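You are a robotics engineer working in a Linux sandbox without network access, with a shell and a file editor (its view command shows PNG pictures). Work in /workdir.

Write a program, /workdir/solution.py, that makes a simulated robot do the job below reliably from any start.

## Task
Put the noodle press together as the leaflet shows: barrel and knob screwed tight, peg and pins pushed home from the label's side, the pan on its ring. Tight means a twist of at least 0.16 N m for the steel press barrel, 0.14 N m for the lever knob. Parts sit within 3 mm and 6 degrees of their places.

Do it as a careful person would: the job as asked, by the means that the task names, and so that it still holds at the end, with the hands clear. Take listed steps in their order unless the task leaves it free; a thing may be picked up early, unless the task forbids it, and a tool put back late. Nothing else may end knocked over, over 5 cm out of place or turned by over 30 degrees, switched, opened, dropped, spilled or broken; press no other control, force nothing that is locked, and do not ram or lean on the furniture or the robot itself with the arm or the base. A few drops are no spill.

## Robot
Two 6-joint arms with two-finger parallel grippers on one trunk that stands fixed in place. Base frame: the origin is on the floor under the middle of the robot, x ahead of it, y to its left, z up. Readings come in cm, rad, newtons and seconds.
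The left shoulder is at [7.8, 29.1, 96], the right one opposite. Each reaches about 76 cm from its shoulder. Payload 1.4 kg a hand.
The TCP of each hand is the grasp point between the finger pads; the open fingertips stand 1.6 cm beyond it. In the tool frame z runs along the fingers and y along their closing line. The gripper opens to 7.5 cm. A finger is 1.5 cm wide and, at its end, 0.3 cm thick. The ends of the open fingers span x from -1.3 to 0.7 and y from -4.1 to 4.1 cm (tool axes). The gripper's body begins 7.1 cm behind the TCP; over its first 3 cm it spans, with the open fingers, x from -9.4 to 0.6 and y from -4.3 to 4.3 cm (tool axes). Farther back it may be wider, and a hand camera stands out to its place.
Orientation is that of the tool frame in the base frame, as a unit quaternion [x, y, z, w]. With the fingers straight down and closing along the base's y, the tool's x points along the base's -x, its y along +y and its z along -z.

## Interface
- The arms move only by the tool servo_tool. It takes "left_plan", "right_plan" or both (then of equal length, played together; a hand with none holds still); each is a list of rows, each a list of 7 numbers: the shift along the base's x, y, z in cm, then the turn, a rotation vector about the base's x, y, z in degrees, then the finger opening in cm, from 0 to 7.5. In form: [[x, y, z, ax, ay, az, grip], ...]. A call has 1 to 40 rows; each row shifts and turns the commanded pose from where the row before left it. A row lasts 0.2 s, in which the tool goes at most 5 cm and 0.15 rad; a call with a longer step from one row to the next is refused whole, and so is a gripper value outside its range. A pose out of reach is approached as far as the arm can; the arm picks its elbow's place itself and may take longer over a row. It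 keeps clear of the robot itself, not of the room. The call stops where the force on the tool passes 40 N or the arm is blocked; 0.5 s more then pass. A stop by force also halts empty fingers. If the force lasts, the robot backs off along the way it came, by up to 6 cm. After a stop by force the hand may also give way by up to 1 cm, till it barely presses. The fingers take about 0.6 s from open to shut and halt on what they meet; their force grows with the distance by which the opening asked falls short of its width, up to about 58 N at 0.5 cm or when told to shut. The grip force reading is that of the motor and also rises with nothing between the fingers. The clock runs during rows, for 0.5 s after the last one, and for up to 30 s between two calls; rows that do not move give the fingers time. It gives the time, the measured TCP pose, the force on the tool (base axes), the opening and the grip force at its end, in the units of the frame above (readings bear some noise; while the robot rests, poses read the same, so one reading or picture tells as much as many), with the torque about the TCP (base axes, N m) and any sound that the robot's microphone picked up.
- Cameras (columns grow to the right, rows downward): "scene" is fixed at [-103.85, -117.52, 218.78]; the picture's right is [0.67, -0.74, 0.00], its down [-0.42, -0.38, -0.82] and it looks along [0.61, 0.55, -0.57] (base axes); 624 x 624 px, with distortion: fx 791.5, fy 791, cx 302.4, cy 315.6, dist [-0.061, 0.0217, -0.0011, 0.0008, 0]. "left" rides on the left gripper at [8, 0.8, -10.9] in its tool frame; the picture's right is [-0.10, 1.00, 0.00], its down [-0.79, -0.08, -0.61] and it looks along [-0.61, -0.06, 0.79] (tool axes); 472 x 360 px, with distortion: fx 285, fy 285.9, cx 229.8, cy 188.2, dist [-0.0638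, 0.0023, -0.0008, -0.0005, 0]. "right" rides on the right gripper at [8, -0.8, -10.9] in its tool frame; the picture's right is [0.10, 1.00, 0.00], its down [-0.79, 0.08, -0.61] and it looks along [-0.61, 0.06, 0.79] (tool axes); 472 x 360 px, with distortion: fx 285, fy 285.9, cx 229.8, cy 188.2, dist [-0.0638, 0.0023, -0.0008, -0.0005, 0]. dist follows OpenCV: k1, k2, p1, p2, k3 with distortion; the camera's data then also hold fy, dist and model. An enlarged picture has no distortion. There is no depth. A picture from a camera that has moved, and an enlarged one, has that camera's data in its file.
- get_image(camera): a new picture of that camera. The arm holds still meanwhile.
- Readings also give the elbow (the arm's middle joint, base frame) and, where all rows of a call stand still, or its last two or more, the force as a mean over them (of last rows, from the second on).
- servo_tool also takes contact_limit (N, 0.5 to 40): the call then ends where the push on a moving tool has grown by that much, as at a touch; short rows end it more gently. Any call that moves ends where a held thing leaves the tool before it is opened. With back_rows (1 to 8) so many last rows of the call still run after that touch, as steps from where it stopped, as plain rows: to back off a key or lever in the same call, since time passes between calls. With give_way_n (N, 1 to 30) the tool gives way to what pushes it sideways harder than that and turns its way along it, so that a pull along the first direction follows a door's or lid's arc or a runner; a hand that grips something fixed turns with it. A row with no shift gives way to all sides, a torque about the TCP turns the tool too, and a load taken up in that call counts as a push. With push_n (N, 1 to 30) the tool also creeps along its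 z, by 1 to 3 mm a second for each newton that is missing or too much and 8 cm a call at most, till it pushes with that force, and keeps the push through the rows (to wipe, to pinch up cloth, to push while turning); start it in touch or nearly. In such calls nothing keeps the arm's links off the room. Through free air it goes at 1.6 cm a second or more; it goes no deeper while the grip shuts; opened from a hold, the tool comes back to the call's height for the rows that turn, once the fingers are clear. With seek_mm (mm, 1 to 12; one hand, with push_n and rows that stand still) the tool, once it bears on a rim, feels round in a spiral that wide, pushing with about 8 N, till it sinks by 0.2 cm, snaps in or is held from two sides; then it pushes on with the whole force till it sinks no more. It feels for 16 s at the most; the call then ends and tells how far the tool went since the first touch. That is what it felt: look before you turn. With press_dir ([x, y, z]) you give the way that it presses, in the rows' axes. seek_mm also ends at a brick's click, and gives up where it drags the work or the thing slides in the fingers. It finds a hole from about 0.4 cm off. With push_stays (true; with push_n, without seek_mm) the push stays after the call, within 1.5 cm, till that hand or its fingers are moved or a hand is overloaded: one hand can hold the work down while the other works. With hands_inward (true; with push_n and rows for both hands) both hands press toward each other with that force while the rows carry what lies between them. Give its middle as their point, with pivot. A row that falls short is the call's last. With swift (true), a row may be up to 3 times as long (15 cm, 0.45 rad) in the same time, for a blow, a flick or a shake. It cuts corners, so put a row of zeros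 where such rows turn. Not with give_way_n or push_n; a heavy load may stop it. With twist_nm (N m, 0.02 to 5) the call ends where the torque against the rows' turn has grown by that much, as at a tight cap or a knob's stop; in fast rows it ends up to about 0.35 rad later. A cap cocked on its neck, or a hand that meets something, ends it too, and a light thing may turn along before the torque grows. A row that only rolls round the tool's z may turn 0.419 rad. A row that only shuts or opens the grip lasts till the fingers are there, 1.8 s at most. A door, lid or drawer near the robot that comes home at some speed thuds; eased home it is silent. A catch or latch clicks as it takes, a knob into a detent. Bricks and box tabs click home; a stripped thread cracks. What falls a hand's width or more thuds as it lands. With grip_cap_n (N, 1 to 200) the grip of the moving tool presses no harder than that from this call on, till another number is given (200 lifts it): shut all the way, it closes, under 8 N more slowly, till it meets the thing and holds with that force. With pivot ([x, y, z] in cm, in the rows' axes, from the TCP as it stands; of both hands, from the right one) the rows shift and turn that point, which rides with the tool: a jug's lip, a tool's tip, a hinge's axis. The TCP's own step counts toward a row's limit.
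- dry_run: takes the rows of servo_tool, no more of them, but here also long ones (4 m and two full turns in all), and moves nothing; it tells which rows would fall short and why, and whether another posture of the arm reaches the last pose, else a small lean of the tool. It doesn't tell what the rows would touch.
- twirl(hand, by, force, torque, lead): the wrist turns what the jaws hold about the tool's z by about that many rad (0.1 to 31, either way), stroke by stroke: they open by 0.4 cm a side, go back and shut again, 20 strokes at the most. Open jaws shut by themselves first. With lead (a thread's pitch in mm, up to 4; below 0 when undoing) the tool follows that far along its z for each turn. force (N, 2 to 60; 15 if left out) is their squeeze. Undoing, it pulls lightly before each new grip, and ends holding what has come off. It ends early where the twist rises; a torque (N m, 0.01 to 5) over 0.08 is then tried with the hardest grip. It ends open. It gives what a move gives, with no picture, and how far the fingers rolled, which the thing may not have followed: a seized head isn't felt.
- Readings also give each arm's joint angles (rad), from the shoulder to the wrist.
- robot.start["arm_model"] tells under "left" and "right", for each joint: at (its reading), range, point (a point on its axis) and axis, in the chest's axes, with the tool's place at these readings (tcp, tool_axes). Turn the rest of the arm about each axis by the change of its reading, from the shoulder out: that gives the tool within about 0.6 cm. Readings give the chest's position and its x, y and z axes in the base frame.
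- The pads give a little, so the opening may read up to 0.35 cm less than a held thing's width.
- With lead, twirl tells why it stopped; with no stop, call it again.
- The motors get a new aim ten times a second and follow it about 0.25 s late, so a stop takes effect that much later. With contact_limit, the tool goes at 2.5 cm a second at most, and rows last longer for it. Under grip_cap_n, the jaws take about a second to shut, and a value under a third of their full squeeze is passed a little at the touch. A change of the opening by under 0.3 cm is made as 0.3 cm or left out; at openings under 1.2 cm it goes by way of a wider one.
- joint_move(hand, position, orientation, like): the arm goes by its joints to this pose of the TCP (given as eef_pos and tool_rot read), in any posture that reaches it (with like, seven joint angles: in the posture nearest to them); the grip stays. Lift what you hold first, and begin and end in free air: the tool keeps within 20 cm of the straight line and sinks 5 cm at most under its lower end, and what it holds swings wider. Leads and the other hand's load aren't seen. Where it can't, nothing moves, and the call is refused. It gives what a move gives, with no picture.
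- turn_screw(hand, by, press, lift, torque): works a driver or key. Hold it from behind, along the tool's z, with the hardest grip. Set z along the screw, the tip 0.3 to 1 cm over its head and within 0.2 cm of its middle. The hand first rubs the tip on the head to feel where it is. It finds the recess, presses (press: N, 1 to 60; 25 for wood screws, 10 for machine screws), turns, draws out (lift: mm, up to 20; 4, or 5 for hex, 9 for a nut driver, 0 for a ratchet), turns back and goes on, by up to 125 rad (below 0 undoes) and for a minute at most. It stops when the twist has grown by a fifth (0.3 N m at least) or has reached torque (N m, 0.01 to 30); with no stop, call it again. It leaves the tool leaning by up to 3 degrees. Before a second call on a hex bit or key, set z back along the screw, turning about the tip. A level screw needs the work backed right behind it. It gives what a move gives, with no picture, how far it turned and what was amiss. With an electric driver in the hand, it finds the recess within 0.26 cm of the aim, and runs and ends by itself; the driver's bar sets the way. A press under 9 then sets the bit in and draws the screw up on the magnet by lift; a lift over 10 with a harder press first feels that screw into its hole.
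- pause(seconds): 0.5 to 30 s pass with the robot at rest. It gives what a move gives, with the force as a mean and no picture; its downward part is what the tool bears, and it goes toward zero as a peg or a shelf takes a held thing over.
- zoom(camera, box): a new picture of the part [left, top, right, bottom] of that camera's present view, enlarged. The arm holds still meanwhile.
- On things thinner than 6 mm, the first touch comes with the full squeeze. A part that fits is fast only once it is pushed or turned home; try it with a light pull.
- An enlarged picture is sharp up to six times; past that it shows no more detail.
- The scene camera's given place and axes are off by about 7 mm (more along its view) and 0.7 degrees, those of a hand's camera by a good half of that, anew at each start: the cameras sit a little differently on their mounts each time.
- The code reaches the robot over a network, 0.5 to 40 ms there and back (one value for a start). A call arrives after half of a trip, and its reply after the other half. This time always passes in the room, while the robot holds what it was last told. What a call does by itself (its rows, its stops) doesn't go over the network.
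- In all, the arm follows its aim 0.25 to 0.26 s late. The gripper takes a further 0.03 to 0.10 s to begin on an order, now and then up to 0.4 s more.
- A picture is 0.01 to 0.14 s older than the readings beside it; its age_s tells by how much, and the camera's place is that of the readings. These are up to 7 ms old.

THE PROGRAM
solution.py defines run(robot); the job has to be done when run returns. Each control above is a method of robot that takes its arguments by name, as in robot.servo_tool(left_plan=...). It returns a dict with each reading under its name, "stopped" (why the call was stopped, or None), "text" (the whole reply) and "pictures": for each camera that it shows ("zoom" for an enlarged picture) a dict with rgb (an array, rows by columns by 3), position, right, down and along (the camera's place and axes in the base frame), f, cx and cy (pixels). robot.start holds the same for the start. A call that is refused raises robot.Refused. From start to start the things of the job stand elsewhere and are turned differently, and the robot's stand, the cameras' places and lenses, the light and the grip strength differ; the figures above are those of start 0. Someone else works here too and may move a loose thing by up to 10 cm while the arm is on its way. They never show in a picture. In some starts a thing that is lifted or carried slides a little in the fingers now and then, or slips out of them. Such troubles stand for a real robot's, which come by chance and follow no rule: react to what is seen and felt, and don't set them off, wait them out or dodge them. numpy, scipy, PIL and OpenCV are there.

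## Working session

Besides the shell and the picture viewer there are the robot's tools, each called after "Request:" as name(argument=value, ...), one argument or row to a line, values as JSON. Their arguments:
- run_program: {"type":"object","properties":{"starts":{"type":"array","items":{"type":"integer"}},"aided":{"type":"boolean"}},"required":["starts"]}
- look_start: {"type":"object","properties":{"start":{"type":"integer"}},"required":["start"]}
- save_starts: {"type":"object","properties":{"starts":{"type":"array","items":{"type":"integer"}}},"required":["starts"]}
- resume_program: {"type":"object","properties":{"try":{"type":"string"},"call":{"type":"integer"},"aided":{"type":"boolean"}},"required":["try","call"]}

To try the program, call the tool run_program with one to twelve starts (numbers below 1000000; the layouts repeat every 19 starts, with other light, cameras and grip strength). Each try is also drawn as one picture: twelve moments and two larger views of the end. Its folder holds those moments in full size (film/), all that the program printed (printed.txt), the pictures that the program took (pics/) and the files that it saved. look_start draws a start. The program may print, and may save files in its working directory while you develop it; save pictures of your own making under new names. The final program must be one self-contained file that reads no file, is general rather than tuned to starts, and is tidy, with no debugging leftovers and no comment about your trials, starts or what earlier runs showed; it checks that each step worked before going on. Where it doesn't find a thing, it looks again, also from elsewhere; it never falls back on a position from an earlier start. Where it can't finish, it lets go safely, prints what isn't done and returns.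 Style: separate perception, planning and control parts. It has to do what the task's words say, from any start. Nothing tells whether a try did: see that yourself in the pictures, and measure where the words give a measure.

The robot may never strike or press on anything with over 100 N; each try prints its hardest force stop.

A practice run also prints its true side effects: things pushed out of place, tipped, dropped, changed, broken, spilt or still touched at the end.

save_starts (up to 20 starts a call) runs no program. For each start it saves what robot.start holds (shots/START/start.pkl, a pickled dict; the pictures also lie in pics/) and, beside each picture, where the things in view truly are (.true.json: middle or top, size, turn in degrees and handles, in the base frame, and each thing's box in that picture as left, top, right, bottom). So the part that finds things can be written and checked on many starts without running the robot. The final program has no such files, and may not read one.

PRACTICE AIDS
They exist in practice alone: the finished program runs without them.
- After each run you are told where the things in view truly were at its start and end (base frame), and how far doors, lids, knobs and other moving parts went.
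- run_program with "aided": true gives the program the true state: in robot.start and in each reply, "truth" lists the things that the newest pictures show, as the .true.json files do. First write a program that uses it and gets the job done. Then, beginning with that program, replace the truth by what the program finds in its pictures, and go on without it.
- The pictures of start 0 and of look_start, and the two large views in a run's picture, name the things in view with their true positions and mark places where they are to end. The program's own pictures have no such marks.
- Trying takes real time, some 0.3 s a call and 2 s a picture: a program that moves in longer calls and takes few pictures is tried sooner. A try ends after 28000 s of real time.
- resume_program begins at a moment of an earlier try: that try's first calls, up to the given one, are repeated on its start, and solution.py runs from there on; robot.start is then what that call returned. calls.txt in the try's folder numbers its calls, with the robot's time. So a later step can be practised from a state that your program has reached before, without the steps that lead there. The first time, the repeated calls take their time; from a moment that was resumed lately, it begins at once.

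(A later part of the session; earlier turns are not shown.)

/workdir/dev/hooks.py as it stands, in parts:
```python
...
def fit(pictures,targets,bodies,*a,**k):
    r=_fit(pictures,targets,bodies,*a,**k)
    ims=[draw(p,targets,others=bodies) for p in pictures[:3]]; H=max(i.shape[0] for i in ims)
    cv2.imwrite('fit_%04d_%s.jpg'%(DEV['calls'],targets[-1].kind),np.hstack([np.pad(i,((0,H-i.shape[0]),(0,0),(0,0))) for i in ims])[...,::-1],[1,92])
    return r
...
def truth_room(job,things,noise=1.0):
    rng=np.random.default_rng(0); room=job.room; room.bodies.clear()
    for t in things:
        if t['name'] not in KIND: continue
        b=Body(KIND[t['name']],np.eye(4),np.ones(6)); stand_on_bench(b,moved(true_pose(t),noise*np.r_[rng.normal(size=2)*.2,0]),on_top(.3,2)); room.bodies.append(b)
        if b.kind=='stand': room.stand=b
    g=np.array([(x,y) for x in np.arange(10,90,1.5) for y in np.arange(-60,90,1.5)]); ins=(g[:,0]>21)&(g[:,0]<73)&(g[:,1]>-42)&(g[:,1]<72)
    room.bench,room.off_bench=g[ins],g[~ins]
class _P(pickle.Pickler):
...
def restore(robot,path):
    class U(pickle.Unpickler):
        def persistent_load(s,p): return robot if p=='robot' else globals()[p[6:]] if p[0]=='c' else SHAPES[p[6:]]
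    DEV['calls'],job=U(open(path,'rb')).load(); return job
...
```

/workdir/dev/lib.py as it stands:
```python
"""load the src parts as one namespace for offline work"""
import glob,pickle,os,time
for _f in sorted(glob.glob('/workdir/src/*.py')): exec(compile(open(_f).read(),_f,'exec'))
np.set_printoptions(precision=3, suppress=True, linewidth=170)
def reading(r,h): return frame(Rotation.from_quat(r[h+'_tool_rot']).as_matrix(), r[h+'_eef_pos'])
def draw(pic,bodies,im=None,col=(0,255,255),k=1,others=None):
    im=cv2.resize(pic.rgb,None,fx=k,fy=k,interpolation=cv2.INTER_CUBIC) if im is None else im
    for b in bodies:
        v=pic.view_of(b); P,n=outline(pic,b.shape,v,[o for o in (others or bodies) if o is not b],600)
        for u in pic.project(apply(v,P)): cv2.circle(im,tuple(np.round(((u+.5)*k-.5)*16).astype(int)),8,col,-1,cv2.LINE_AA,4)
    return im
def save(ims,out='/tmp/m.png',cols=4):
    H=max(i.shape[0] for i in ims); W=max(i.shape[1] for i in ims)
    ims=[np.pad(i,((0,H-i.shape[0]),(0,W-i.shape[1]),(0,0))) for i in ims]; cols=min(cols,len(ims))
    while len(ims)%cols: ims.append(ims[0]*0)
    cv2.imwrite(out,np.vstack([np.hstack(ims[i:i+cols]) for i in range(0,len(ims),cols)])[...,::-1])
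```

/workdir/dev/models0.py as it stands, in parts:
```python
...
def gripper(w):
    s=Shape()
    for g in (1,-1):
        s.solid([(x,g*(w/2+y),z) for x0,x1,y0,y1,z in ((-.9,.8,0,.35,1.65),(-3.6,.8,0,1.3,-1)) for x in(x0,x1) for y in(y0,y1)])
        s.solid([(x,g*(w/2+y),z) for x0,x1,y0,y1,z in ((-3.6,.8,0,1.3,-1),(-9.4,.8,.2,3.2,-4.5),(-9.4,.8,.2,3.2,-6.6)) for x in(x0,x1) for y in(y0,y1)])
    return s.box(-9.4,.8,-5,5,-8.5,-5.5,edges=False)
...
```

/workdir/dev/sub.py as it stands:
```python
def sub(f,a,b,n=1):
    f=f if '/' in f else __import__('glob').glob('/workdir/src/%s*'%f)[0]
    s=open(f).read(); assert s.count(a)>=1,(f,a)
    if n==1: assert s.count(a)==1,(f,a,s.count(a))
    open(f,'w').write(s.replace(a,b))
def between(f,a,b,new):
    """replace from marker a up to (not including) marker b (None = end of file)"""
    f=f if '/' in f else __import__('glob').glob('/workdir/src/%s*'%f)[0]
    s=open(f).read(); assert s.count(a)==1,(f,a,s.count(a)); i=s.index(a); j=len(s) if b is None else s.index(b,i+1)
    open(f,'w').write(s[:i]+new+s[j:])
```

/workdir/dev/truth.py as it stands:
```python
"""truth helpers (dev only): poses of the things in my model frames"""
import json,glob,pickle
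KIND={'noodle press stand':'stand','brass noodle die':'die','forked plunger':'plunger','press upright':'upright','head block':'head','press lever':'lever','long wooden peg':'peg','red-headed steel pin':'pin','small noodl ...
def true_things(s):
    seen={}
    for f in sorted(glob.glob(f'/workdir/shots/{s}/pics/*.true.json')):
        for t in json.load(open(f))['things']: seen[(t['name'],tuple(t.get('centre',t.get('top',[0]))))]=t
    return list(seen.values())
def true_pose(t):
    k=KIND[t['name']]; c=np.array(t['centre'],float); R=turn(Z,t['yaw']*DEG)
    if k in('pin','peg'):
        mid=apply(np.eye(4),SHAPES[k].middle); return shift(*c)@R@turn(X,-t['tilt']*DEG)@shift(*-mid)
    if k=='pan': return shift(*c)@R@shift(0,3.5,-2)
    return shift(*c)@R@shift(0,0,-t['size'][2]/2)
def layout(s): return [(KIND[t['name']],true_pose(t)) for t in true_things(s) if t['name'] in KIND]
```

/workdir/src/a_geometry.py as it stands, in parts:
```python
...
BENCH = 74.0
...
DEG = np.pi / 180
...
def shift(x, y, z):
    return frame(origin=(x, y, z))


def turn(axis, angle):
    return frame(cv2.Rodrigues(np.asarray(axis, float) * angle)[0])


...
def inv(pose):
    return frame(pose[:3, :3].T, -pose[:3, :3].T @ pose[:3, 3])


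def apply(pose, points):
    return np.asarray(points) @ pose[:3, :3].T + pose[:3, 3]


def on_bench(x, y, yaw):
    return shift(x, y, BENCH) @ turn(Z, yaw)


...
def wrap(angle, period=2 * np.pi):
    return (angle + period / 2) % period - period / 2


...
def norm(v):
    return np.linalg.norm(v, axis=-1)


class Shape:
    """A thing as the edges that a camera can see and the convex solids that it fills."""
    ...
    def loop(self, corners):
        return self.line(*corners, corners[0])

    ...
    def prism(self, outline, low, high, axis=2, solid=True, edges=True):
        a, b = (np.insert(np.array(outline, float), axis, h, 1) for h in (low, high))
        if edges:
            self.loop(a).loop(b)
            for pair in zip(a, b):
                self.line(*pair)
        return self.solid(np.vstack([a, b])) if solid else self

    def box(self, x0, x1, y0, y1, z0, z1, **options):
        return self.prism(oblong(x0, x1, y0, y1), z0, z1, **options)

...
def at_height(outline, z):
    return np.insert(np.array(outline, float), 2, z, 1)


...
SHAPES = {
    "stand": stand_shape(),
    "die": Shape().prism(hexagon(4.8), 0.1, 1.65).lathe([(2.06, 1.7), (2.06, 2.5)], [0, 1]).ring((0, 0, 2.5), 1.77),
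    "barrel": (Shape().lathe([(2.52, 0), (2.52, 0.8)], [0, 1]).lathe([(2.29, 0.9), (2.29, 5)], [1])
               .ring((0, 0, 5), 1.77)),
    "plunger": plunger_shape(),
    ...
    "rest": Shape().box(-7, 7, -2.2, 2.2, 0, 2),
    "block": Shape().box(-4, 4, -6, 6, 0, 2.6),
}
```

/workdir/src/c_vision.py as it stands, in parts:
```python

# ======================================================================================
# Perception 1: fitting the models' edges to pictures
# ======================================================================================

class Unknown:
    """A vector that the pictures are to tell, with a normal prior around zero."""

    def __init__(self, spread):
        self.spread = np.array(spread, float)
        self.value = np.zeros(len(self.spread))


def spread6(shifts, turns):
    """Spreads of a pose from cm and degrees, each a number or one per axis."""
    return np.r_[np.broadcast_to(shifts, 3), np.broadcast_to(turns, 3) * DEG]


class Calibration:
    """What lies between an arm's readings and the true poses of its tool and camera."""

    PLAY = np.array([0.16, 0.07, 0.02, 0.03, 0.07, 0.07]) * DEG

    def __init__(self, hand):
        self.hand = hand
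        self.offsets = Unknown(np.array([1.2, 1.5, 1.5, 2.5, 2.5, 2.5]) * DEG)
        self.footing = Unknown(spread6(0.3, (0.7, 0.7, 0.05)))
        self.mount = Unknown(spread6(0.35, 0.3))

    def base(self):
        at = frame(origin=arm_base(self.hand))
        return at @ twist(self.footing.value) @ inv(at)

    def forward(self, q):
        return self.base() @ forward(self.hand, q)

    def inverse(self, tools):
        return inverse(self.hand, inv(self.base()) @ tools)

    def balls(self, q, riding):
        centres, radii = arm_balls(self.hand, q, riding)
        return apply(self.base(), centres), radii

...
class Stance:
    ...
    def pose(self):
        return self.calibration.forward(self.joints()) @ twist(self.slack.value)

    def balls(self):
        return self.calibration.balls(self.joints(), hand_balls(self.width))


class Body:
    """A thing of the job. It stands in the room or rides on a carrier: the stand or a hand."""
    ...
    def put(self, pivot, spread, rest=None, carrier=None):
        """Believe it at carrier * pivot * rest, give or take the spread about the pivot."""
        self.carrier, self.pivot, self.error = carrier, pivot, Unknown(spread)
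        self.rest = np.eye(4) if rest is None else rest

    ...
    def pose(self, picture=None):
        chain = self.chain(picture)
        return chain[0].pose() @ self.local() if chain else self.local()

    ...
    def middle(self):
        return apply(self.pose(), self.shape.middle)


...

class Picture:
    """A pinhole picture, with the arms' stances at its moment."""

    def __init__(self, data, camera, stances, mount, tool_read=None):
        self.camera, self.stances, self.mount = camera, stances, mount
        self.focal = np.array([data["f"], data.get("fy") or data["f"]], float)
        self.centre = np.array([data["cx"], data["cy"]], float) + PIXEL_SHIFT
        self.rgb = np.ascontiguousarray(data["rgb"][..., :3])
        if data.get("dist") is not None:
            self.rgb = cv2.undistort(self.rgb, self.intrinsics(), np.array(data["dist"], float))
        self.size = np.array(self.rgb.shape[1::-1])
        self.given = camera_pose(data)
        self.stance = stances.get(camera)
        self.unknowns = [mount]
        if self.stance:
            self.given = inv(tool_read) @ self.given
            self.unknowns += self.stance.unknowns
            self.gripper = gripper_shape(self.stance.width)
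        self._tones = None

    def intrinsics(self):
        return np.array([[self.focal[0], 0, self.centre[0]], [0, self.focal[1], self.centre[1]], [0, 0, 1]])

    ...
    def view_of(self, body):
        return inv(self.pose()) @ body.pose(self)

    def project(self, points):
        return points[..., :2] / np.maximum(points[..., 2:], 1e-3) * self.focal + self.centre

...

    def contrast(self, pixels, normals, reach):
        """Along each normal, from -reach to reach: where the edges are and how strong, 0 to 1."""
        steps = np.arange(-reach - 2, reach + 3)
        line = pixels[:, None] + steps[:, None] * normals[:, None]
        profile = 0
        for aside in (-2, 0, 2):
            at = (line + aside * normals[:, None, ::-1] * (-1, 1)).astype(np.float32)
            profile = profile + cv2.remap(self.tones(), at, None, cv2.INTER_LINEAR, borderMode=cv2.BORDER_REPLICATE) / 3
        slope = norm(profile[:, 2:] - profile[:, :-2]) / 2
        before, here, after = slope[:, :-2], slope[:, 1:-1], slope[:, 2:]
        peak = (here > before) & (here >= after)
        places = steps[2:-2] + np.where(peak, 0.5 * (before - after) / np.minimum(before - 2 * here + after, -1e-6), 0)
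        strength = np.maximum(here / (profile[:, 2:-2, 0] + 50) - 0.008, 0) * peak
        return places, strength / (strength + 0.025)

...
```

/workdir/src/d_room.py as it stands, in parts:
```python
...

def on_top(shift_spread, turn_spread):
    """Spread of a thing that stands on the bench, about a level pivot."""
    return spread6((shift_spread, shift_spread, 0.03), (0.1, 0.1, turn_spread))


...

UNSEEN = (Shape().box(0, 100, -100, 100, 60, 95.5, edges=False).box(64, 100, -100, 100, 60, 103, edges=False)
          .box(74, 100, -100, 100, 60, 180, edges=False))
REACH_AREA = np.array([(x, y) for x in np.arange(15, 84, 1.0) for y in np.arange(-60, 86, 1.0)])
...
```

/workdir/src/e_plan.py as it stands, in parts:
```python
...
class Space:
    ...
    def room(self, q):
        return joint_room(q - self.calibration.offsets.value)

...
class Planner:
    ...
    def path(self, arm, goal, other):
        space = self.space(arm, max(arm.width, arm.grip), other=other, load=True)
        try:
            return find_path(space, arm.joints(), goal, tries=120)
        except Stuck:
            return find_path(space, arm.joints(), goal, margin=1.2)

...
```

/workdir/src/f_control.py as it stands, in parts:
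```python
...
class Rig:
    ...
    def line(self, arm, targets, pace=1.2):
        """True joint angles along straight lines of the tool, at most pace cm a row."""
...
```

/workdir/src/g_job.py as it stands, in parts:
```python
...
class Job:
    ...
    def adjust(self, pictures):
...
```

View /tmp/m.png

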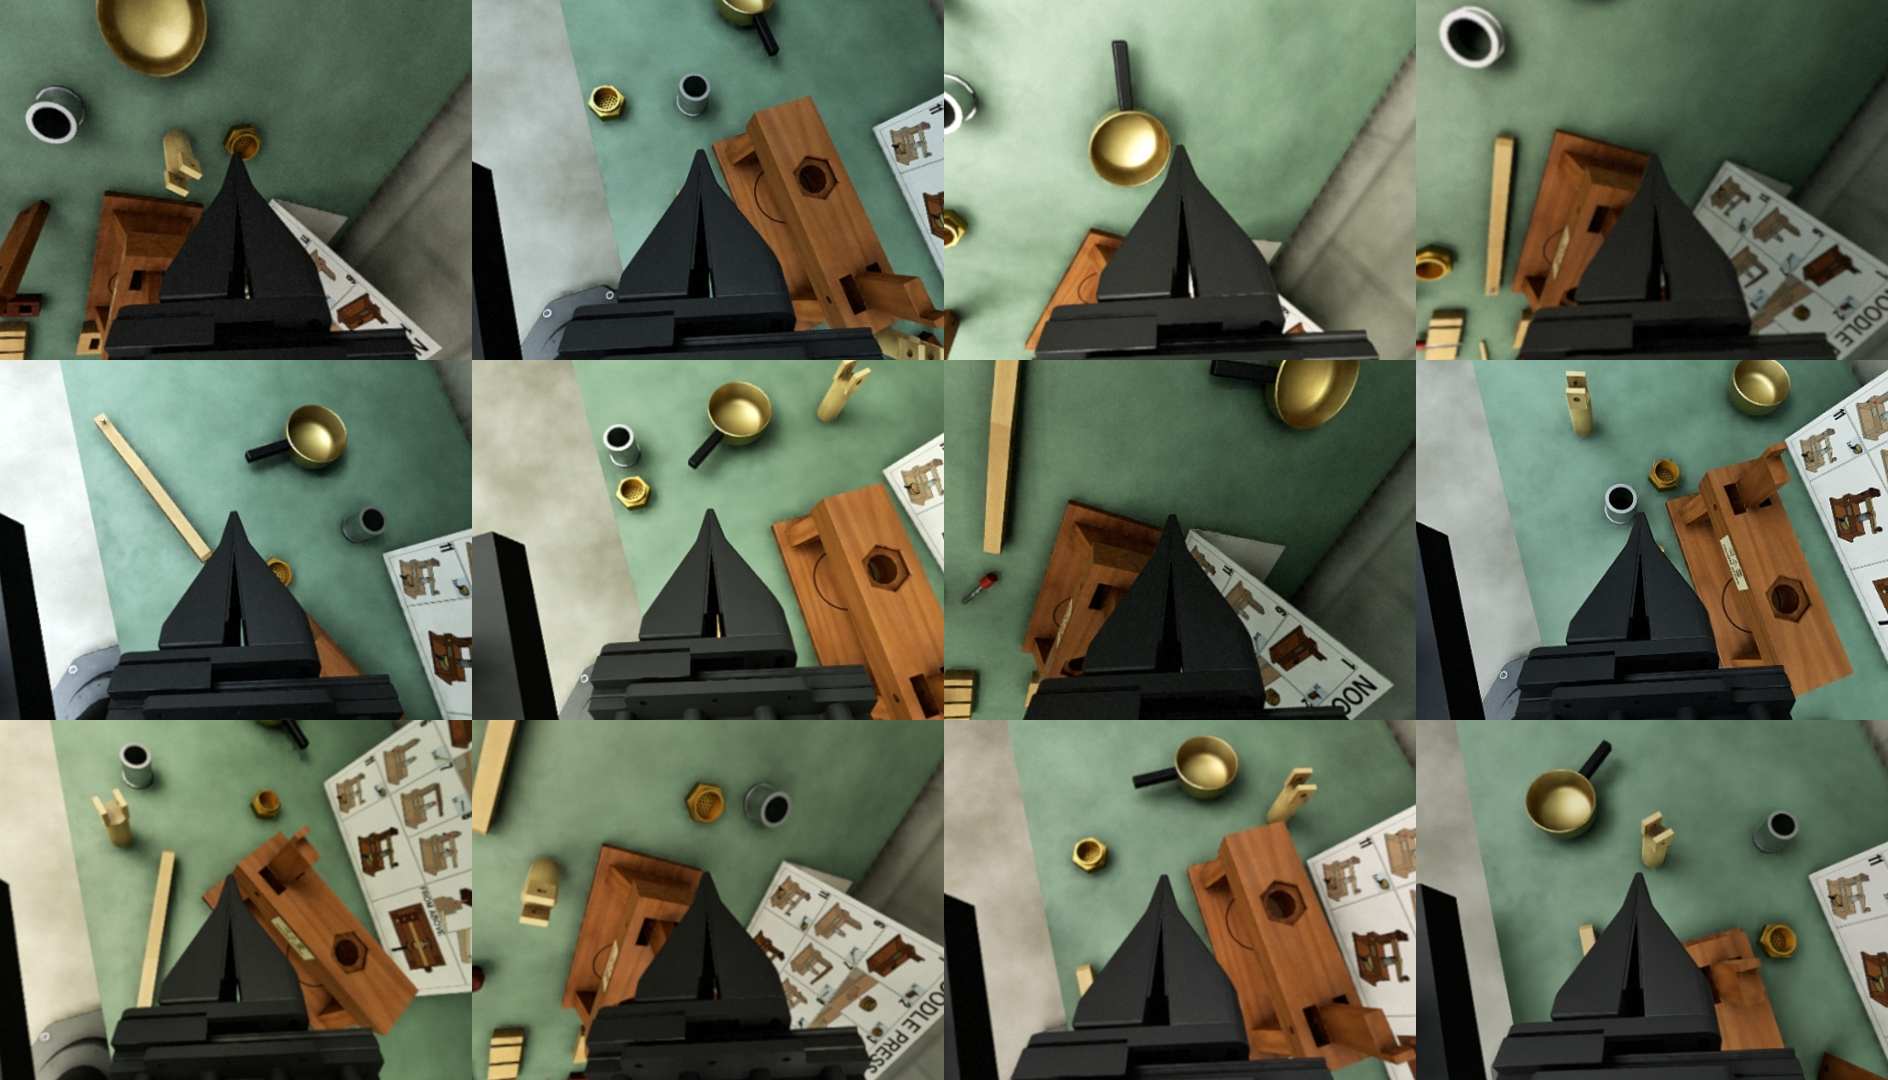

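```bash
cd /workdir && cat > /tmp/k1.py <<'EOF'
exec(open('/workdir/dev/lib.py').read()); exec(open('/workdir/dev/hooks.py').read())
import sys,glob
def silhouette(p,b):
    m=np.zeros(p.rgb.shape[:2],np.uint8); v=p.view_of(b)
    for h in b.shape.hulls:
        s=apply(v,h)
        if s[:,2].min()>2: cv2.fillConvexPoly(m,cv2.convexHull(np.round(p.project(s)).astype(np.int32)),1)
    return m
data={}
for s in [19,21,22,23,24,25,26,27,28,29,30]:
    job=restore(None,f'/workdir/runs/016_start{s}/ck_survey.pkl'); truth_room(job,job.truth,0); P=job.pictures; t=time.time()
    _s=say; say=lambda *a:None; job.adjust(P[18:]+P[:18]); say=_s
    print(s,len(job.room.bodies),round(time.time()-t,1),[a.calibration.footing.value[:3].round(1) for a in job.arms.values()],[(a.calibration.footing.value[3:5]/DEG).round(1) for a in job.arms.values()])
    for p in P:
        S={b:silhouette(p,b) for b in job.room.bodies}; tot=sum(S.values())
        g=np.zeros_like(tot)
        for h in p.gripper.hulls:
            q=apply(inv(p.pose())@p.stance.pose(),h); q[:,2]=np.maximum(q[:,2],1); cv2.fillConvexPoly(g,cv2.convexHull(np.round(p.project(q)).astype(np.int32)),1)
        g=cv2.dilate(g,np.ones((9,9),np.uint8))
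        rgb=cv2.GaussianBlur(p.rgb.astype(np.float32),(0,0),.8)
        pts=p.project(apply(inv(p.pose()),at_height(REACH_AREA[(REACH_AREA[:,0]>28)&(REACH_AREA[:,0]<66)&(abs(REACH_AREA[:,1]-15)<50)],74))).astype(int)
        pts=pts[(pts>2).all(1)&(pts<p.size-3).all(1)]; pts=pts[(cv2.dilate(tot,np.ones((5,5),np.uint8))+g)[pts[:,1],pts[:,0]]==0]
        data.setdefault((s,p.camera,'bench'),[]).append(rgb[pts[:,1],pts[:,0]])
        for b,m in S.items():
            k=(cv2.erode(m,np.ones((3,3),np.uint8))>0)&(tot==1)&(g==0); x=rgb[k]
            data.setdefault((s,p.camera,b.kind),[]).append(x[::max(1,len(x)//300)])
pickle.dump({k:np.vstack(v) for k,v in data.items()},open('/tmp/col.pkl','wb'))
EOF
python3 /tmp/k1.py
cat > /tmp/k2.py <<'EOF'
import pickle,numpy as np,cv2
D=pickle.load(open('/tmp/col.pkl','rb'))
def ch(x): l=np.log(x+8); return np.c_[l[:,0]-l[:,1],l[:,2]-l[:,1],l.mean(1)]
kinds=['bench','stand','upright','head','knob','pin','lever','plunger','peg','rest','block','die','pan','barrel']
ims=[]
for s,c,k in D:
    if k=='bench': print(s,c,np.median(ch(D[s,c,k]),0).round(2),end=' | ')
for k in kinds:
    X=np.vstack([ch(D[s,c,kk])-np.median(ch(D[s,c,'bench']),0) for s,c,kk in D if kk==k and len(D[s,c,kk])])
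    H=np.histogram2d(X[:,1],X[:,0],bins=(100,110),range=((-1.5,.5),(-.4,1.8)))[0]; im=cv2.applyColorMap((255*(H/H.max())**.4).astype(np.uint8),cv2.COLORMAP_INFERNO); im=cv2.resize(im,None,fx=3,fy=3,interpolation=0)
    for a in np.arange(-.5,2,.5): cv2.line(im,(int((a+.4)*150),0),(int((a+.4)*150),300),(90,90,90))
    for a in np.arange(-1.5,.5,.5): cv2.line(im,(0,int((a+1.5)*150)),(330,int((a+1.5)*150)),(90,90,90))
    cv2.putText(im,k,(5,20),0,.7,(255,255,255)); ims.append(im); print('\n',k,np.percentile(X,[10,50,90],axis=0).T.round(2).tolist(),end='')
ims+=[ims[0]*0]
cv2.imwrite('/tmp/m.png',np.vstack([np.hstack(ims[i:i+5]) for i in (0,5,10)]))
EOF
python3 /tmp/k2.py
```

```text
19 15 13.2 [array([ 1.4,  0.3, -0.8]), array([ 1.2, -0.2, -0.3])] [array([ 0. , -0.4]), array([ 0.2, -0.3])]
21 15 11.2 [array([-0.2, -0.3,  0.1]), array([-1.1, -0.1,  0.2])] [array([-0.1, -0.9]), array([-0.1, -0.8])]
22 15 12.4 [array([-0.2, -0.1, -0. ]), array([-0.2,  0.1,  0. ])] [array([-0. , -0.7]), array([-0. , -0.8])]
23 15 13.5 [array([-0.6, -0. , -0. ]), array([-0.2,  0. , -0.1])] [array([ 0. , -0.8]), array([-0. , -0.4])]
24 15 14.0 [array([ 0.8, -0.3, -0.1]), array([-0.5, -0.3, -0. ])] [array([ 0.2, -0.9]), array([-0. , -0.4])]
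25 15 12.7 [array([ 1.3,  0.2, -0.7]), array([0.4, 0.2, 0. ])] [array([-0.4, -0.6]), array([-0.3, -1. ])]
26 15 12.8 [array([-0.5,  0.1, -0.1]), array([ 1. , -0.1, -0.2])] [array([-0.1, -0.2]), array([-0.2, -0.6])]
27 15 12.2 [array([-1.1,  0.2, -0.1]), array([ 1.2, -0.4, -0.2])] [array([-0.4, -1.2]), array([-0.2, -0.9])]
28 15 12.9 [array([-1. , -0.1, -0.2]), array([-0.7, -0. ,  0.1])] [array([ 0.1, -0.8]), array([ 0. , -0.2])]
29 15 13.5 [array([ 1.2, -0.3, -0.2]), array([-0.2,  0.1,  0.1])] [array([-0.1, -1.4]), array([ 0.1, -0.6])]
30 15 14.2 [array([ 0.8, -0. , -0.3]), array([ 0.2,  0.2, -0.1])] [array([ 0.1, -0.6]), array([-0.1, -1.1])]
19 left [-0.23 -0.19  4.57] | 19 right [-0.22 -0.2   4.54] | 21 left [-0.14 -0.18  5.18] | 21 right [-0.19 -0.17  5.19] | 22 left [-0.17 -0.23  4.83] | 22 right [-0.19 -0.25  4.9 ] | 23 left [-0.25 -0.11  5.07] | 23 right [-0.27 -0.1   5.06] | 24 left [-0.21 -0.23  5.03] | 24 right [-0.17 -0.25  5.04] | 25 left [-0.23 -0.26  4.7 ] | 25 right [-0.19 -0.28  4.67] | 26 left [-0.27 -0.13  4.92] | 26 right [-0.27 -0.12  4.95] | 27 left [-0.19 -0.29  4.83] | 27 right [-0.26 -0.23  4.9 ] | 28 left [-0.16 -0.26  4.91] | 28 right [-0.15 -0.28  4.86] | 29 left [-0.18 -0.21  4.85] | 29 right [-0.22 -0.2   4.76] | 30 left [-0.23 -0.21  4.68] | 30 right [-0.26 -0.19  4.95] | 
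 bench [[-0.03, 0.0, 0.04], [-0.03, 0.0, 0.04], [-0.31, 0.0, 0.18]]
 stand [[0.58, 0.7, 0.82], [-0.65, -0.45, -0.28], [-1.34, -0.58, -0.23]]
 upright [[0.47, 0.68, 0.81], [-0.74, -0.56, -0.28], [-1.46, -0.96, -0.42]]
 head [[0.31, 0.85, 1.06], [-0.28, -0.14, 0.08], [-2.13, -1.28, -0.69]]
 knob [[0.45, 0.83, 1.05], [-0.32, -0.15, 0.04], [-1.91, -1.03, -0.44]]
 pin [[0.05, 0.33, 1.33], [-0.12, 0.02, 0.16], [-1.12, -0.4, 0.2]]
 lever [[0.29, 0.35, 0.42], [-0.43, -0.2, -0.1], [-0.99, 0.22, 0.39]]
 plunger [[0.25, 0.34, 0.42], [-0.45, -0.33, -0.14], [-0.86, -0.25, 0.22]]
 peg [[0.21, 0.29, 0.36], [-0.26, -0.14, -0.05], [-0.27, 0.27, 0.47]]
 rest [[0.28, 0.34, 0.44], [-0.42, -0.17, -0.08], [-0.79, 0.26, 0.46]]
 block [[0.32, 0.39, 0.49], [-0.51, -0.26, -0.19], [-1.07, 0.13, 0.31]]
 die [[0.22, 0.44, 0.74], [-1.15, -0.75, -0.39], [-1.54, -0.84, 0.01]]
 pan [[0.06, 0.29, 0.44], [-0.71, -0.4, 0.02], [-1.54, -0.66, 0.21]]
 barrel [[-0.05, 0.05, 0.19], [-0.06, 0.02, 0.17], [-2.01, -0.59, 0.17]]
```

View /tmp/m.png

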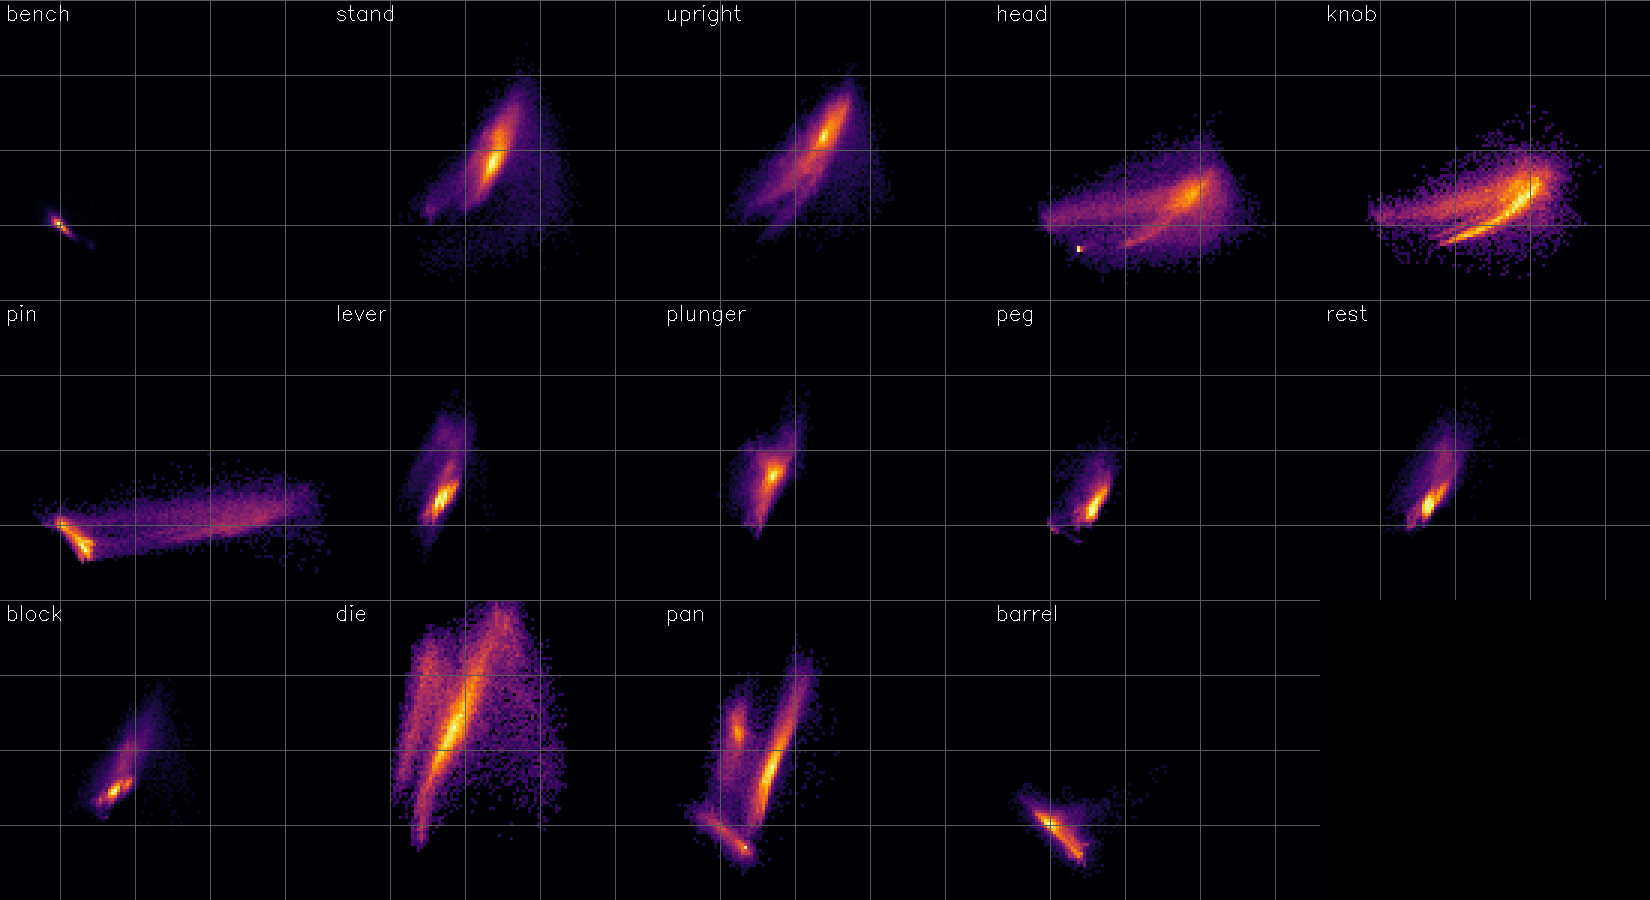

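```bash
cd /workdir
cat > /tmp/l1.py <<'EOF'
exec(open('/workdir/dev/lib.py').read()); exec(open('/workdir/dev/hooks.py').read())
ims=[]
job=restore(None,f'/workdir/runs/016_start25/ck_survey.pkl')
print([t for t in job.truth if 'leaf' in t['name']], set(t['name'] for t in job.truth))
truth_room(job,job.truth,0); P=job.pictures
_s=say; say=lambda *a:None; job.adjust(P[18:]+P[:18]); say=_s
t=[t for t in job.truth if 'leaf' in t['name']][0]; L=on_bench(*t['centre'][:2],t['yaw']*DEG)
pickle.dump((L,[(p.rgb,p.pose(),p.intrinsics()) for p in P]),open('/tmp/leaf.pkl','wb'))
for p in P:
    u=p.project(apply(inv(p.pose())@L,[(0,-4,8)]))[0]
    if (u>-20).all() and (u<p.size+20).all():
        im=p.rgb.copy()
        for x in (-19,19):
            for y,z in ((-10,0),(-5,0),(0,0),(5,0),(10,0),(0,26.6),(5,26.6)):
                c=p.project(apply(inv(p.pose())@L,[(x,y,z)]))[0]; cv2.circle(im,tuple(int(v) for v in np.clip(c,-999,999)),2,(255,0,255) if z else (0,255,255),-1)
        ims.append(im)
save(ims[:8])
EOF
python3 /tmp/l1.py
```

```text
[{'name': 'noodle press leaflet', 'centre': [74.3, 18.9, 87.3], 'size': [42.0, 19.3, 26.5], 'yaw': -87.0, 'tilt': 0, 'foot_top_z': [74.0, 100.5]}] {'lever knob', 'noodle press leaflet', 'noodle press stand', 'steel press barrel', 'forked plunger', 'small noodle pan', 'red-headed steel pin', 'slotted block', 'pin rest', 'press lever', 'head block', 'long wooden peg', 'brass noodle die', 'press upright'}
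```

View /tmp/m.png

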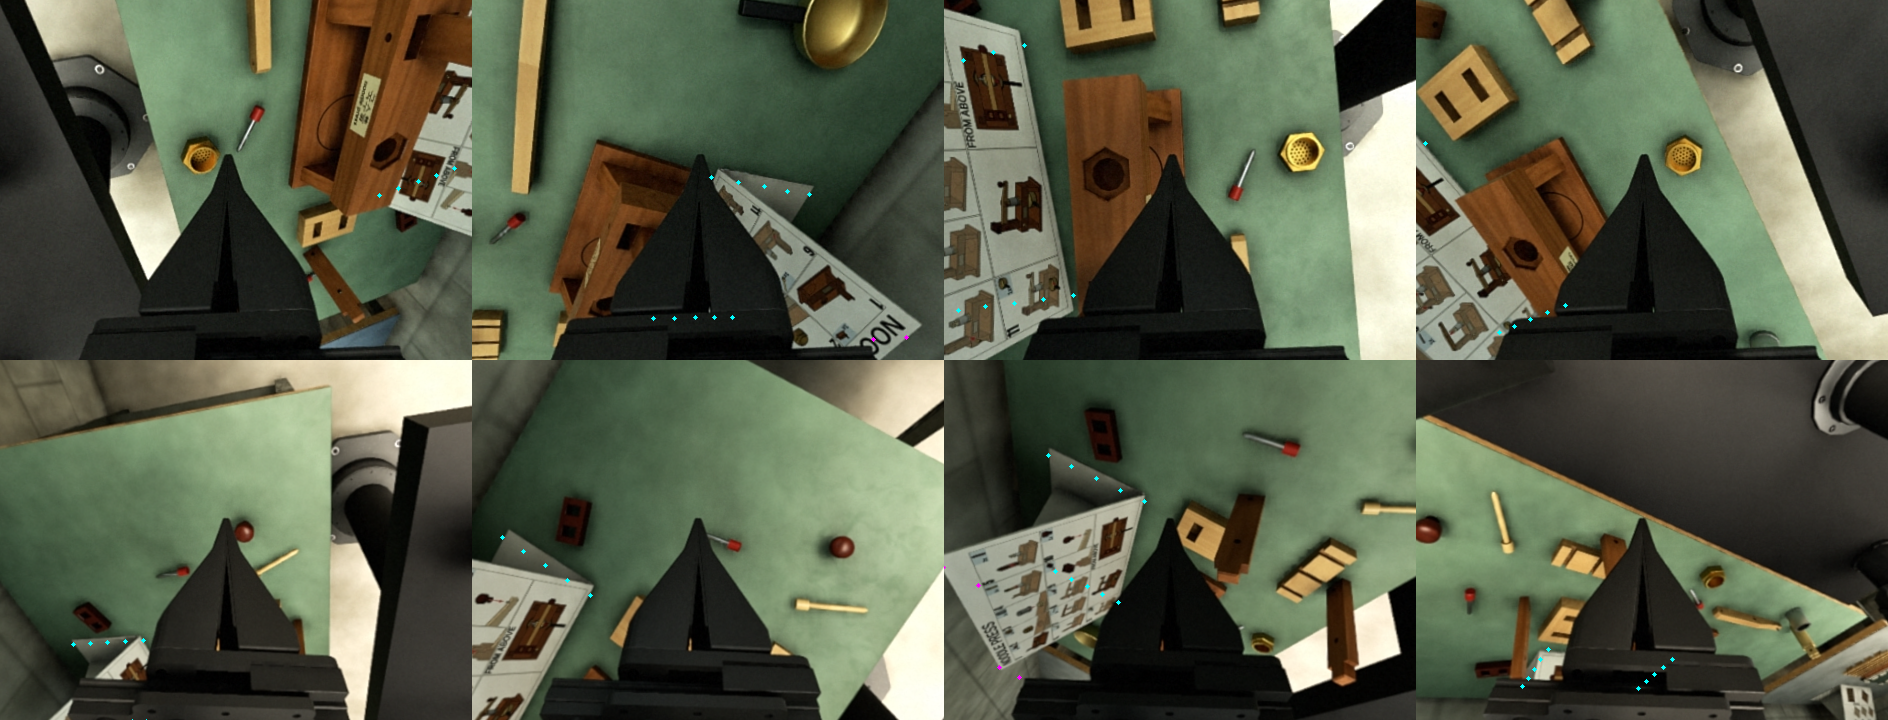

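```bash
cd /workdir && python3 - <<'EOF'
exec(open('/workdir/dev/sub.py').read())
sub('a','''    "block": Shape().box(-4, 4, -6, 6, 0, 2.6),
''','''    "block": Shape().box(-4, 4, -6, 6, 0, 2.6),
    "leaflet": (Shape().prism([(-9.65, 0), (9.65, 0), (3.75, 26.5)], -21, 21, axis=0, edges=False)
                .loop([(-21, -9.65, 0), (21, -9.65, 0), (21, 3.75, 26.5), (-21, 3.75, 26.5)])),
''')
sub('c','spread6(0.3, (0.7, 0.7, 0.05))','spread6((0.9, 0.4, 0.5), (0.4, 0.8, 0.05))')
sub('c','        self._tones = None\n','        self._tones = self._paints = None\n')
sub('c','''    def contrast(self, pixels''','''    def paints(self):
        """How much each pixel looks like each paint, judged against the bench's green."""
        if self._paints is None:
            logs = np.log(cv2.GaussianBlur(self.rgb.astype(np.float32), (0, 0), 0.9) + 8)
            chroma, light = logs[..., ::2] - logs[..., 1:2], logs.mean(-1)
            greenish = (chroma[..., 0] < -0.09) & (chroma[..., 1] < -0.02) & (light > 3.9)
            bench = np.median(chroma[greenish], 0) if greenish.sum() > 3000 else np.float32([-0.21, -0.21])
            a, b = np.moveaxis(chroma - bench - 0.21, -1, 0)
            hue, depth = np.arctan2(b, a) / np.float32(DEG), np.hypot(a, b)
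            vivid = np.clip((depth - 0.13) / 0.08, 0, 1)
            paints = {name: vivid * np.exp(-0.5 * (wrap(hue - mean, 360) / spread) ** 4)
                      for name, (mean, spread) in HUES.items()}
            usual = cv2.blur(paints["green"] * light, (61, 61)) / (cv2.blur(paints["green"], (61, 61)) + 1e-4)
            odd = paints["green"] * np.clip((np.abs(light - usual + 0.08) - 0.3) / 0.25, 0, 1)
            paints["green"], paints["grey"] = paints["green"] - odd, 1 - vivid + 0.6 * odd
            self._paints = {name: (255 * np.clip(p, 0, 1)).astype(np.uint8) for name, p in paints.items()}
        return self._paints

    def silhouette(self, shape, view, grow=0):
        mask = np.zeros(self.rgb.shape[:2], np.uint8)
        for hull in shape.hulls:
            seen = apply(view, hull)
            if seen[:, 2].max() > 2:
                seen[:, 2] = np.maximum(seen[:, 2], 1.0)
                cv2.fillConvexPoly(mask, cv2.convexHull(np.round(self.project(seen)).astype(np.int32)), 1)
        return cv2.dilate(mask, np.ones((2 * grow + 1,) * 2, np.uint8)) > 0

    def open_view(self, bodies, grow=2):
        """The pixels that show neither the robot nor any of the given bodies."""
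        back = inv(self.pose())
        covered = self.silhouette(self.gripper, back @ self.stance.pose(), 5).astype(np.uint8)
        for centres, radii in [s.balls() for s in self.stances.values() if s is not self.stance]:
            for centre, radius in zip(apply(back, centres), radii):
                if centre[2] > max(radius, 0.5 * norm(centre[:2])):
                    size = 1.25 * (radius + 0.3) * self.focal[0] * norm(centre) / centre[2] ** 2
                    cv2.circle(covered, tuple(int(v) for v in self.project(centre)), int(size), 1, -1)
        for body in bodies:
            covered |= self.silhouette(body.shape, self.view_of(body), grow)
        return covered == 0

    def contrast(self, pixels''')
sub('c','''class Picture:
''','''HUES = {"green": (-135, 20), "yellow": (-82, 17), "brown": (-55, 11), "red": (-20, 19)}


class Picture:
''')
open('/workdir/src/c_vision2.py','w').write('''

# ======================================================================================
# Perception 2: finding things anywhere on the bench by their colour and outline
# ======================================================================================

CELL, CORNER, CELLS = 0.5, np.array([12.0, -64.0]), np.array([176, 312])
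PAINTS = {"stand": ["brown"], "upright": ["brown"], "head": ["red"], "knob": ["red"], "barrel": ["grey"],
          "leaflet": ["grey"], "pin": ["red", "grey"], "pan": ["yellow", "grey"]}

# The directions in a part that can point down when it lies still, the usual one first.
DOWNS = {
    "die": [-Z, Z, Y],
    "barrel": [-Z, Z, (1, 0, 0.055)],
    "plunger": [-Z, X, Y, X + Y, X - Y, Z],
    "upright": [-Z, Y, X],
    "lever": [-Z, Y, -Y, (0.1, 0, 1), (-0.01, 0, 1)],
    "head": [-Z, X, Y],
    "knob": [-Z, X, (1, 0, -0.39), Z],
    "pan": [-Z, Z],
    "pin": [(0, 0.079, -1), -Y],
    "peg": [(0, 0.05, -1), -Y],
}
GROOVE = shift(0, 0, 1.6)
PERIODS = {"die": 60, "barrel": 1, "knob": 1, "plunger": 180, "upright": 180, "head": 180, "rest": 180, "block": 180}


def rest_poses(kind):
    """The poses in which a thing lies on a top at z = 0."""
    poses = []
    for down in np.array(DOWNS.get(kind, [-Z]), float):
        axis = np.cross(down, -Z)
        pose = turn(axis / norm(axis) if norm(axis) else X, np.arccos(-down[2] / norm(down)))
        lowest = apply(pose, np.vstack(SHAPES[kind].hulls))[:, 2].min()
        poses.append(shift(0, 0, -lowest * (down[2] > -1 or down[1] != 0)) @ pose)
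    return poses


def paint_of(kind, solid):
    paints = PAINTS.get(kind, ["yellow"])
    return paints[solid % len(paints)]


def on_top(shift_spread, turn_spread, lean=0.1):
    """Spread of a thing that lies on the bench, about a level pivot."""
    return spread6((shift_spread, shift_spread, 0.02 + lean / 10), (lean, lean, turn_spread))


def stand_on_bench(body, pose, spread):
    pivot = shift(*apply(pose, body.shape.middle)[:2], BENCH)
    body.put(pivot, spread, inv(pivot) @ pose)


def colour_agreement(picture, body, others):
    """The shares of a body's visible silhouette that have its paint and the bench's, and its pixels."""
    mask = picture.silhouette(body.shape, picture.view_of(body))
    if mask.any():
        eye = picture.pose()[:3, 3]
        mask &= picture.open_view([b for b in others if b is not body and
                                   norm(b.middle() - eye) - b.shape.radius < norm(body.middle() - eye)], 0)
    paints, count = picture.paints(), mask.sum()
    own = sum(paints[p][mask].sum() for p in set(PAINTS.get(body.kind, ["yellow"])))
    return own / 255 / max(count, 1), paints["green"][mask].sum() / 255 / max(count, 1), count


class Finder:
    """Searches a set of pictures for things that the known bodies do not account for."""

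    def __init__(self, pictures, known, allowed=True):
        self.pictures, self.known, self.allowed = pictures, list(known), allowed
        self.open = [p.open_view(known) for p in pictures]
        for picture, mask in zip(pictures, self.open):
            v, u = np.indices(mask.shape)
            rays = np.dstack([(np.dstack([u, v]) - picture.centre) / picture.focal, np.ones(mask.shape)])
            mask &= rays @ picture.pose()[2, :3] < -0.3 * norm(rays)

    def accept(self, body):
        self.known.append(body)
        for picture, mask in zip(self.pictures, self.open):
            mask &= ~picture.silhouette(body.shape, picture.view_of(body), 2)

    def votes(self, paints, heights):
        """For cells at some heights over the bench: the share of views with each paint, and their number."""
        sums = np.zeros((len(heights), *CELLS, 4), np.float32)
        for picture, mask in zip(self.pictures, self.open):
            layers = np.dstack([picture.paints()[p] for p in (paints * 3)[:3]] + [np.full(mask.shape, 255, np.uint8)])
            layers *= mask[..., None]
            camera = picture.intrinsics() @ inv(picture.pose())[:3]
            for total, height in zip(sums, heights):
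                cells = np.array([[0, CELL, CORNER[0]], [CELL, 0, CORNER[1]], [0, 0, BENCH + height], [0, 0, 1]])
                total += cv2.warpPerspective(layers, camera @ cells, tuple(int(n) for n in CELLS[::-1]),
                                             flags=cv2.INTER_LINEAR | cv2.WARP_INVERSE_MAP)
        views = sums[..., 3] / 255
        return {p: sums[..., i] / 255 / (views + 0.3) for i, p in enumerate(paints)}, views

    def bench(self):
        """The cells of the bench's top."""
        shares, views = self.votes(["green"], [0.0])
        green = ((shares["green"][0] > 0.45) & (views[0] > 0.9)).astype(np.uint8)
        _, labels, stats, _ = cv2.connectedComponentsWithStats(cv2.morphologyEx(green, cv2.MORPH_OPEN, np.ones((5, 5))))
        large = 1 + np.flatnonzero(stats[1:, cv2.CC_STAT_AREA] > 0.15 * stats[1:, cv2.CC_STAT_AREA].max(initial=0))
        cells = cv2.findNonZero(np.isin(labels, large).astype(np.uint8))
        return green > 0 if cells is None else cv2.fillConvexPoly(green * 0, cv2.convexHull(cells), 1) > 0

    def candidates(self, kind, rest, count):
        """The poses, of a thing that lies in a given way, which the colours speak for most."""
        shape, random = SHAPES[kind], np.random.default_rng(0)
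        rest = shift(*-apply(rest, shape.middle)[:2], 0) @ rest
        corners = apply(rest, np.vstack(shape.hulls))
        low, high = corners.min(0) - (2, 2, 0), np.minimum(corners.max(0) + (2, 2, 0), (99, 99, corners[:, 2].min() + 19))
        step = 0.5 if high[2] - low[2] < 3 else 1.0
        heights = np.arange(low[2] + step / 2 + 0.1, high[2], step)
        points = random.uniform(low, high, (8000, 3))
        level = random.integers(len(heights), size=len(points))
        points[:, 2] = heights[level]
        local = apply(inv(rest), points)
        depths = np.array([(local @ p[:, :3].T + p[:, 3]).max(-1) for p in shape.planes])
        paints = list(dict.fromkeys(PAINTS.get(kind, ["yellow"])))
        shares, _ = self.votes(paints + ["green"], heights)
        groups = [(np.flatnonzero((depths[i::len(paints)] < -0.08).any(0))[:60], shares[p] - 1.2 * shares["green"], 1 / (1 + i))
                  for i, p in enumerate(paints)]
        groups.append((np.flatnonzero(np.abs(depths.min(0) - 1.3) < 0.6)[:80], shares[paints[0]], -0.8 - 0.4 * len(paints[1:])))
        cells = np.argwhere((cv2.dilate(groups[0][1].max(0), np.ones((13, 13) if kind == "pin" else (5, 5))) > 0.3) & self.allowed)
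        cells = cells[(cells % (2 if shape.radius > 14.5 else 1) == 0).all(1)]
        period = PERIODS.get(kind, 360) if abs(rest[2, 2]) > 0.9 else 360
        yaws = np.linspace(0, period * DEG, int(period * DEG * min(shape.radius, 12) / 0.7) + 1, endpoint=False)
        scores = np.zeros((len(yaws), len(cells)), np.float32)
        for chosen, field, weight in groups:
            field = np.pad(field, ((0, 0), (60, 60), (60, 60)))
            starts, strides = (cells + 60) @ (field.shape[2], 1), np.array([field.shape[2], 1])
            for score, yaw in zip(scores, yaws):
                offsets = np.round(apply(turn(Z, yaw), points[chosen])[:, :2] / CELL).astype(int) @ strides
                score += weight * field.ravel()[starts + (offsets + level[chosen] * field[0].size)[:, None]].mean(0)
        found = []
        while len(found) < count and scores.size and scores.max() > 0.05:
            k, i = np.unravel_index(scores.argmax(), scores.shape)
            found.append((float(scores[k, i]), on_bench(*(CORNER + CELL * cells[i]), yaws[k]) @ rest))
            alike = np.abs(wrap(yaws - yaws[k], period * DEG)) < 0.6
            scores[np.ix_(alike, norm(cells - cells[i]) * CELL < 1.5 + shape.radius / 4)] = 0
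        return found

    def best_pictures(self, body, count):
        sizes = [(p.silhouette(body.shape, p.view_of(body)) & mask).sum() for p, mask in zip(self.pictures, self.open)]
        return [self.pictures[i] for i in np.argsort(sizes)[::-1][:count] if sizes[i] > 60]

    def find(self, kind, rests, count=4, lean=0.1):
        """The best-fitting body of a kind, or None, and how well it fits."""
        candidates = sorted((c for rest in rests for c in self.candidates(kind, rest, count)), key=lambda c: -c[0])
        best, best_score = None, 0.0
        for colour, pose in candidates[:count + len(rests)]:
            if colour < 0.6 * candidates[0][0] - 0.05:
                break
            body = Body(kind, np.eye(4), np.ones(6))
            stand_on_bench(body, pose, on_top(0.5 + body.shape.radius / 25, min(40 / body.shape.radius, 8), lean))
            pictures = self.best_pictures(body, 5)
            quality, edges = fit(pictures, [body], self.known)[body]
            shares = np.array([colour_agreement(p, body, self.known) for p in pictures]).reshape(-1, 3)
            paint, green = shares[:, 2] @ shares[:, :2] / max(shares[:, 2].sum(), 1)
            score = quality + 0.4 * (paint - green) + 0.2 * colour
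            if quality > 0.4 and edges > 30 and paint > 0.35 and score > best_score:
                best, best_score = body, score
        return best, best_score
''')
between('d','def on_top(','UNSEEN =','')
EOF
mv src/c_vision.py src/c1_vision.py; mv src/c_vision2.py src/c2_finder.py; ls src
cat > /tmp/d1.py <<'EOF'
exec(open('/workdir/dev/lib.py').read()); exec(open('/workdir/dev/hooks.py').read())
import sys; fit=_fit
KIND['noodle press leaflet']='leaflet'
def load(s):
    f=f'/tmp/cal{s}.pkl'
    if not os.path.exists(f):
        job=restore(None,glob.glob(f'/workdir/runs/*_start{s}/ck_survey.pkl')[0]); P=job.pictures
        for a in job.arms.values(): a.calibration.footing.spread=Calibration('left').footing.spread
        for p in P: p._paints=None
        truth_room(job,job.truth,0); globals()['say']=lambda *a:None; job.adjust(P[18:]+P[:18])
        for p in P: p._tones=None
        with open(f,'wb') as o: _P(o).dump((0,job))
    return restore(None,f)
def miss(b,o): 
    a=apply(b.pose(),b.shape.skin); c=apply(o.pose(),b.shape.skin); return cKDTree(a).query(c)[0].max()
if __name__=='__main__':
  for s in map(int,sys.argv[1:]):
    job=load(s); t=time.time(); F=Finder(job.pictures,[job.room.stand]); F.allowed=F.bench(); out=[]
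    for k in ['leaflet','pan','lever','block','rest','upright','upright','plunger','head','die','barrel','knob','peg','pin','pin']:
        b,sc=F.find(k,rest_poses(k)[:1]+[GROOVE]*(k in('pin','peg')))
        if b is None: out.append(k+':NONE'); continue
        F.accept(b); m=min([miss(b,o) for o in job.room.bodies if o.kind==k],default=-1); out.append('%s:%.2f%s'%(k[:4],sc,'' if m<.7 else '!!%.1f'%m))
    print(s,'%.0fs'%(time.time()-t),*out,flush=True)
EOF
python3 /tmp/d1.py 19 21 22 & python3 /tmp/d1.py 23 24 25; wait
```

```text
a_geometry.py
b_kinematics.py
c1_vision.py
c2_finder.py
d_room.py
e_plan.py
f_control.py
g_job.py
23 13s leaflet:NONE pan:1.19 leve:1.21 bloc:1.27!!2.6 rest:1.25!!2.0 upri:1.15!!1.6 upri:1.12 plun:1.12!!0.8 head:1.12!!1.8 die:1.20!!1.0 barrel:NONE knob:1.01 peg:1.09 pin:0.99 pin:0.98
19 13s leaflet:NONE pan:1.21 leve:1.11 bloc:1.03!!2.6 rest:1.10!!2.0 upri:1.20!!1.6 upri:1.14 plun:1.18 head:1.25!!1.8 die:1.14!!1.0 barrel:NONE knob:1.13 peg:1.22 pin:1.24 pin:1.07
21 16s leaflet:NONE pan:1.22 leve:1.22 bloc:1.34!!2.6 rest:1.15!!2.0 upri:1.04 upri:0.96!!1.6 plun:1.04 head:1.16!!1.8 die:1.12!!1.1 barrel:NONE knob:1.04 peg:0.99 pin:1.17 pin:0.96
24 17s leaf:0.82!!16.5 pan:1.28 leve:1.23 bloc:1.18!!2.6 rest:1.29!!2.0 upri:1.14!!1.6 upri:1.09 plun:1.17 head:1.15!!1.8 die:1.16!!1.4 barrel:NONE knob:1.08 peg:1.27!!2.7 pin:1.09 pin:0.93
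22 15s leaf:0.80!!17.5 pan:1.15 leve:1.12 bloc:1.19!!2.6 rest:1.23!!2.0 upri:1.13!!1.6 upri:1.11 plun:1.13 head:1.18 die:1.05!!1.5 barrel:NONE knob:1.02 peg:1.23 pin:1.10 pin:1.01
25 15s leaflet:NONE pan:1.23 leve:1.03 bloc:1.13!!2.6 rest:1.09!!2.0 upri:1.13 upri:1.11!!1.6 plun:1.19!!0.8 head:1.07!!1.8 die:1.15!!1.1 barrel:NONE knob:1.11 peg:1.22 pin:0.97!!1.0 pin:0.91!!0.9
```

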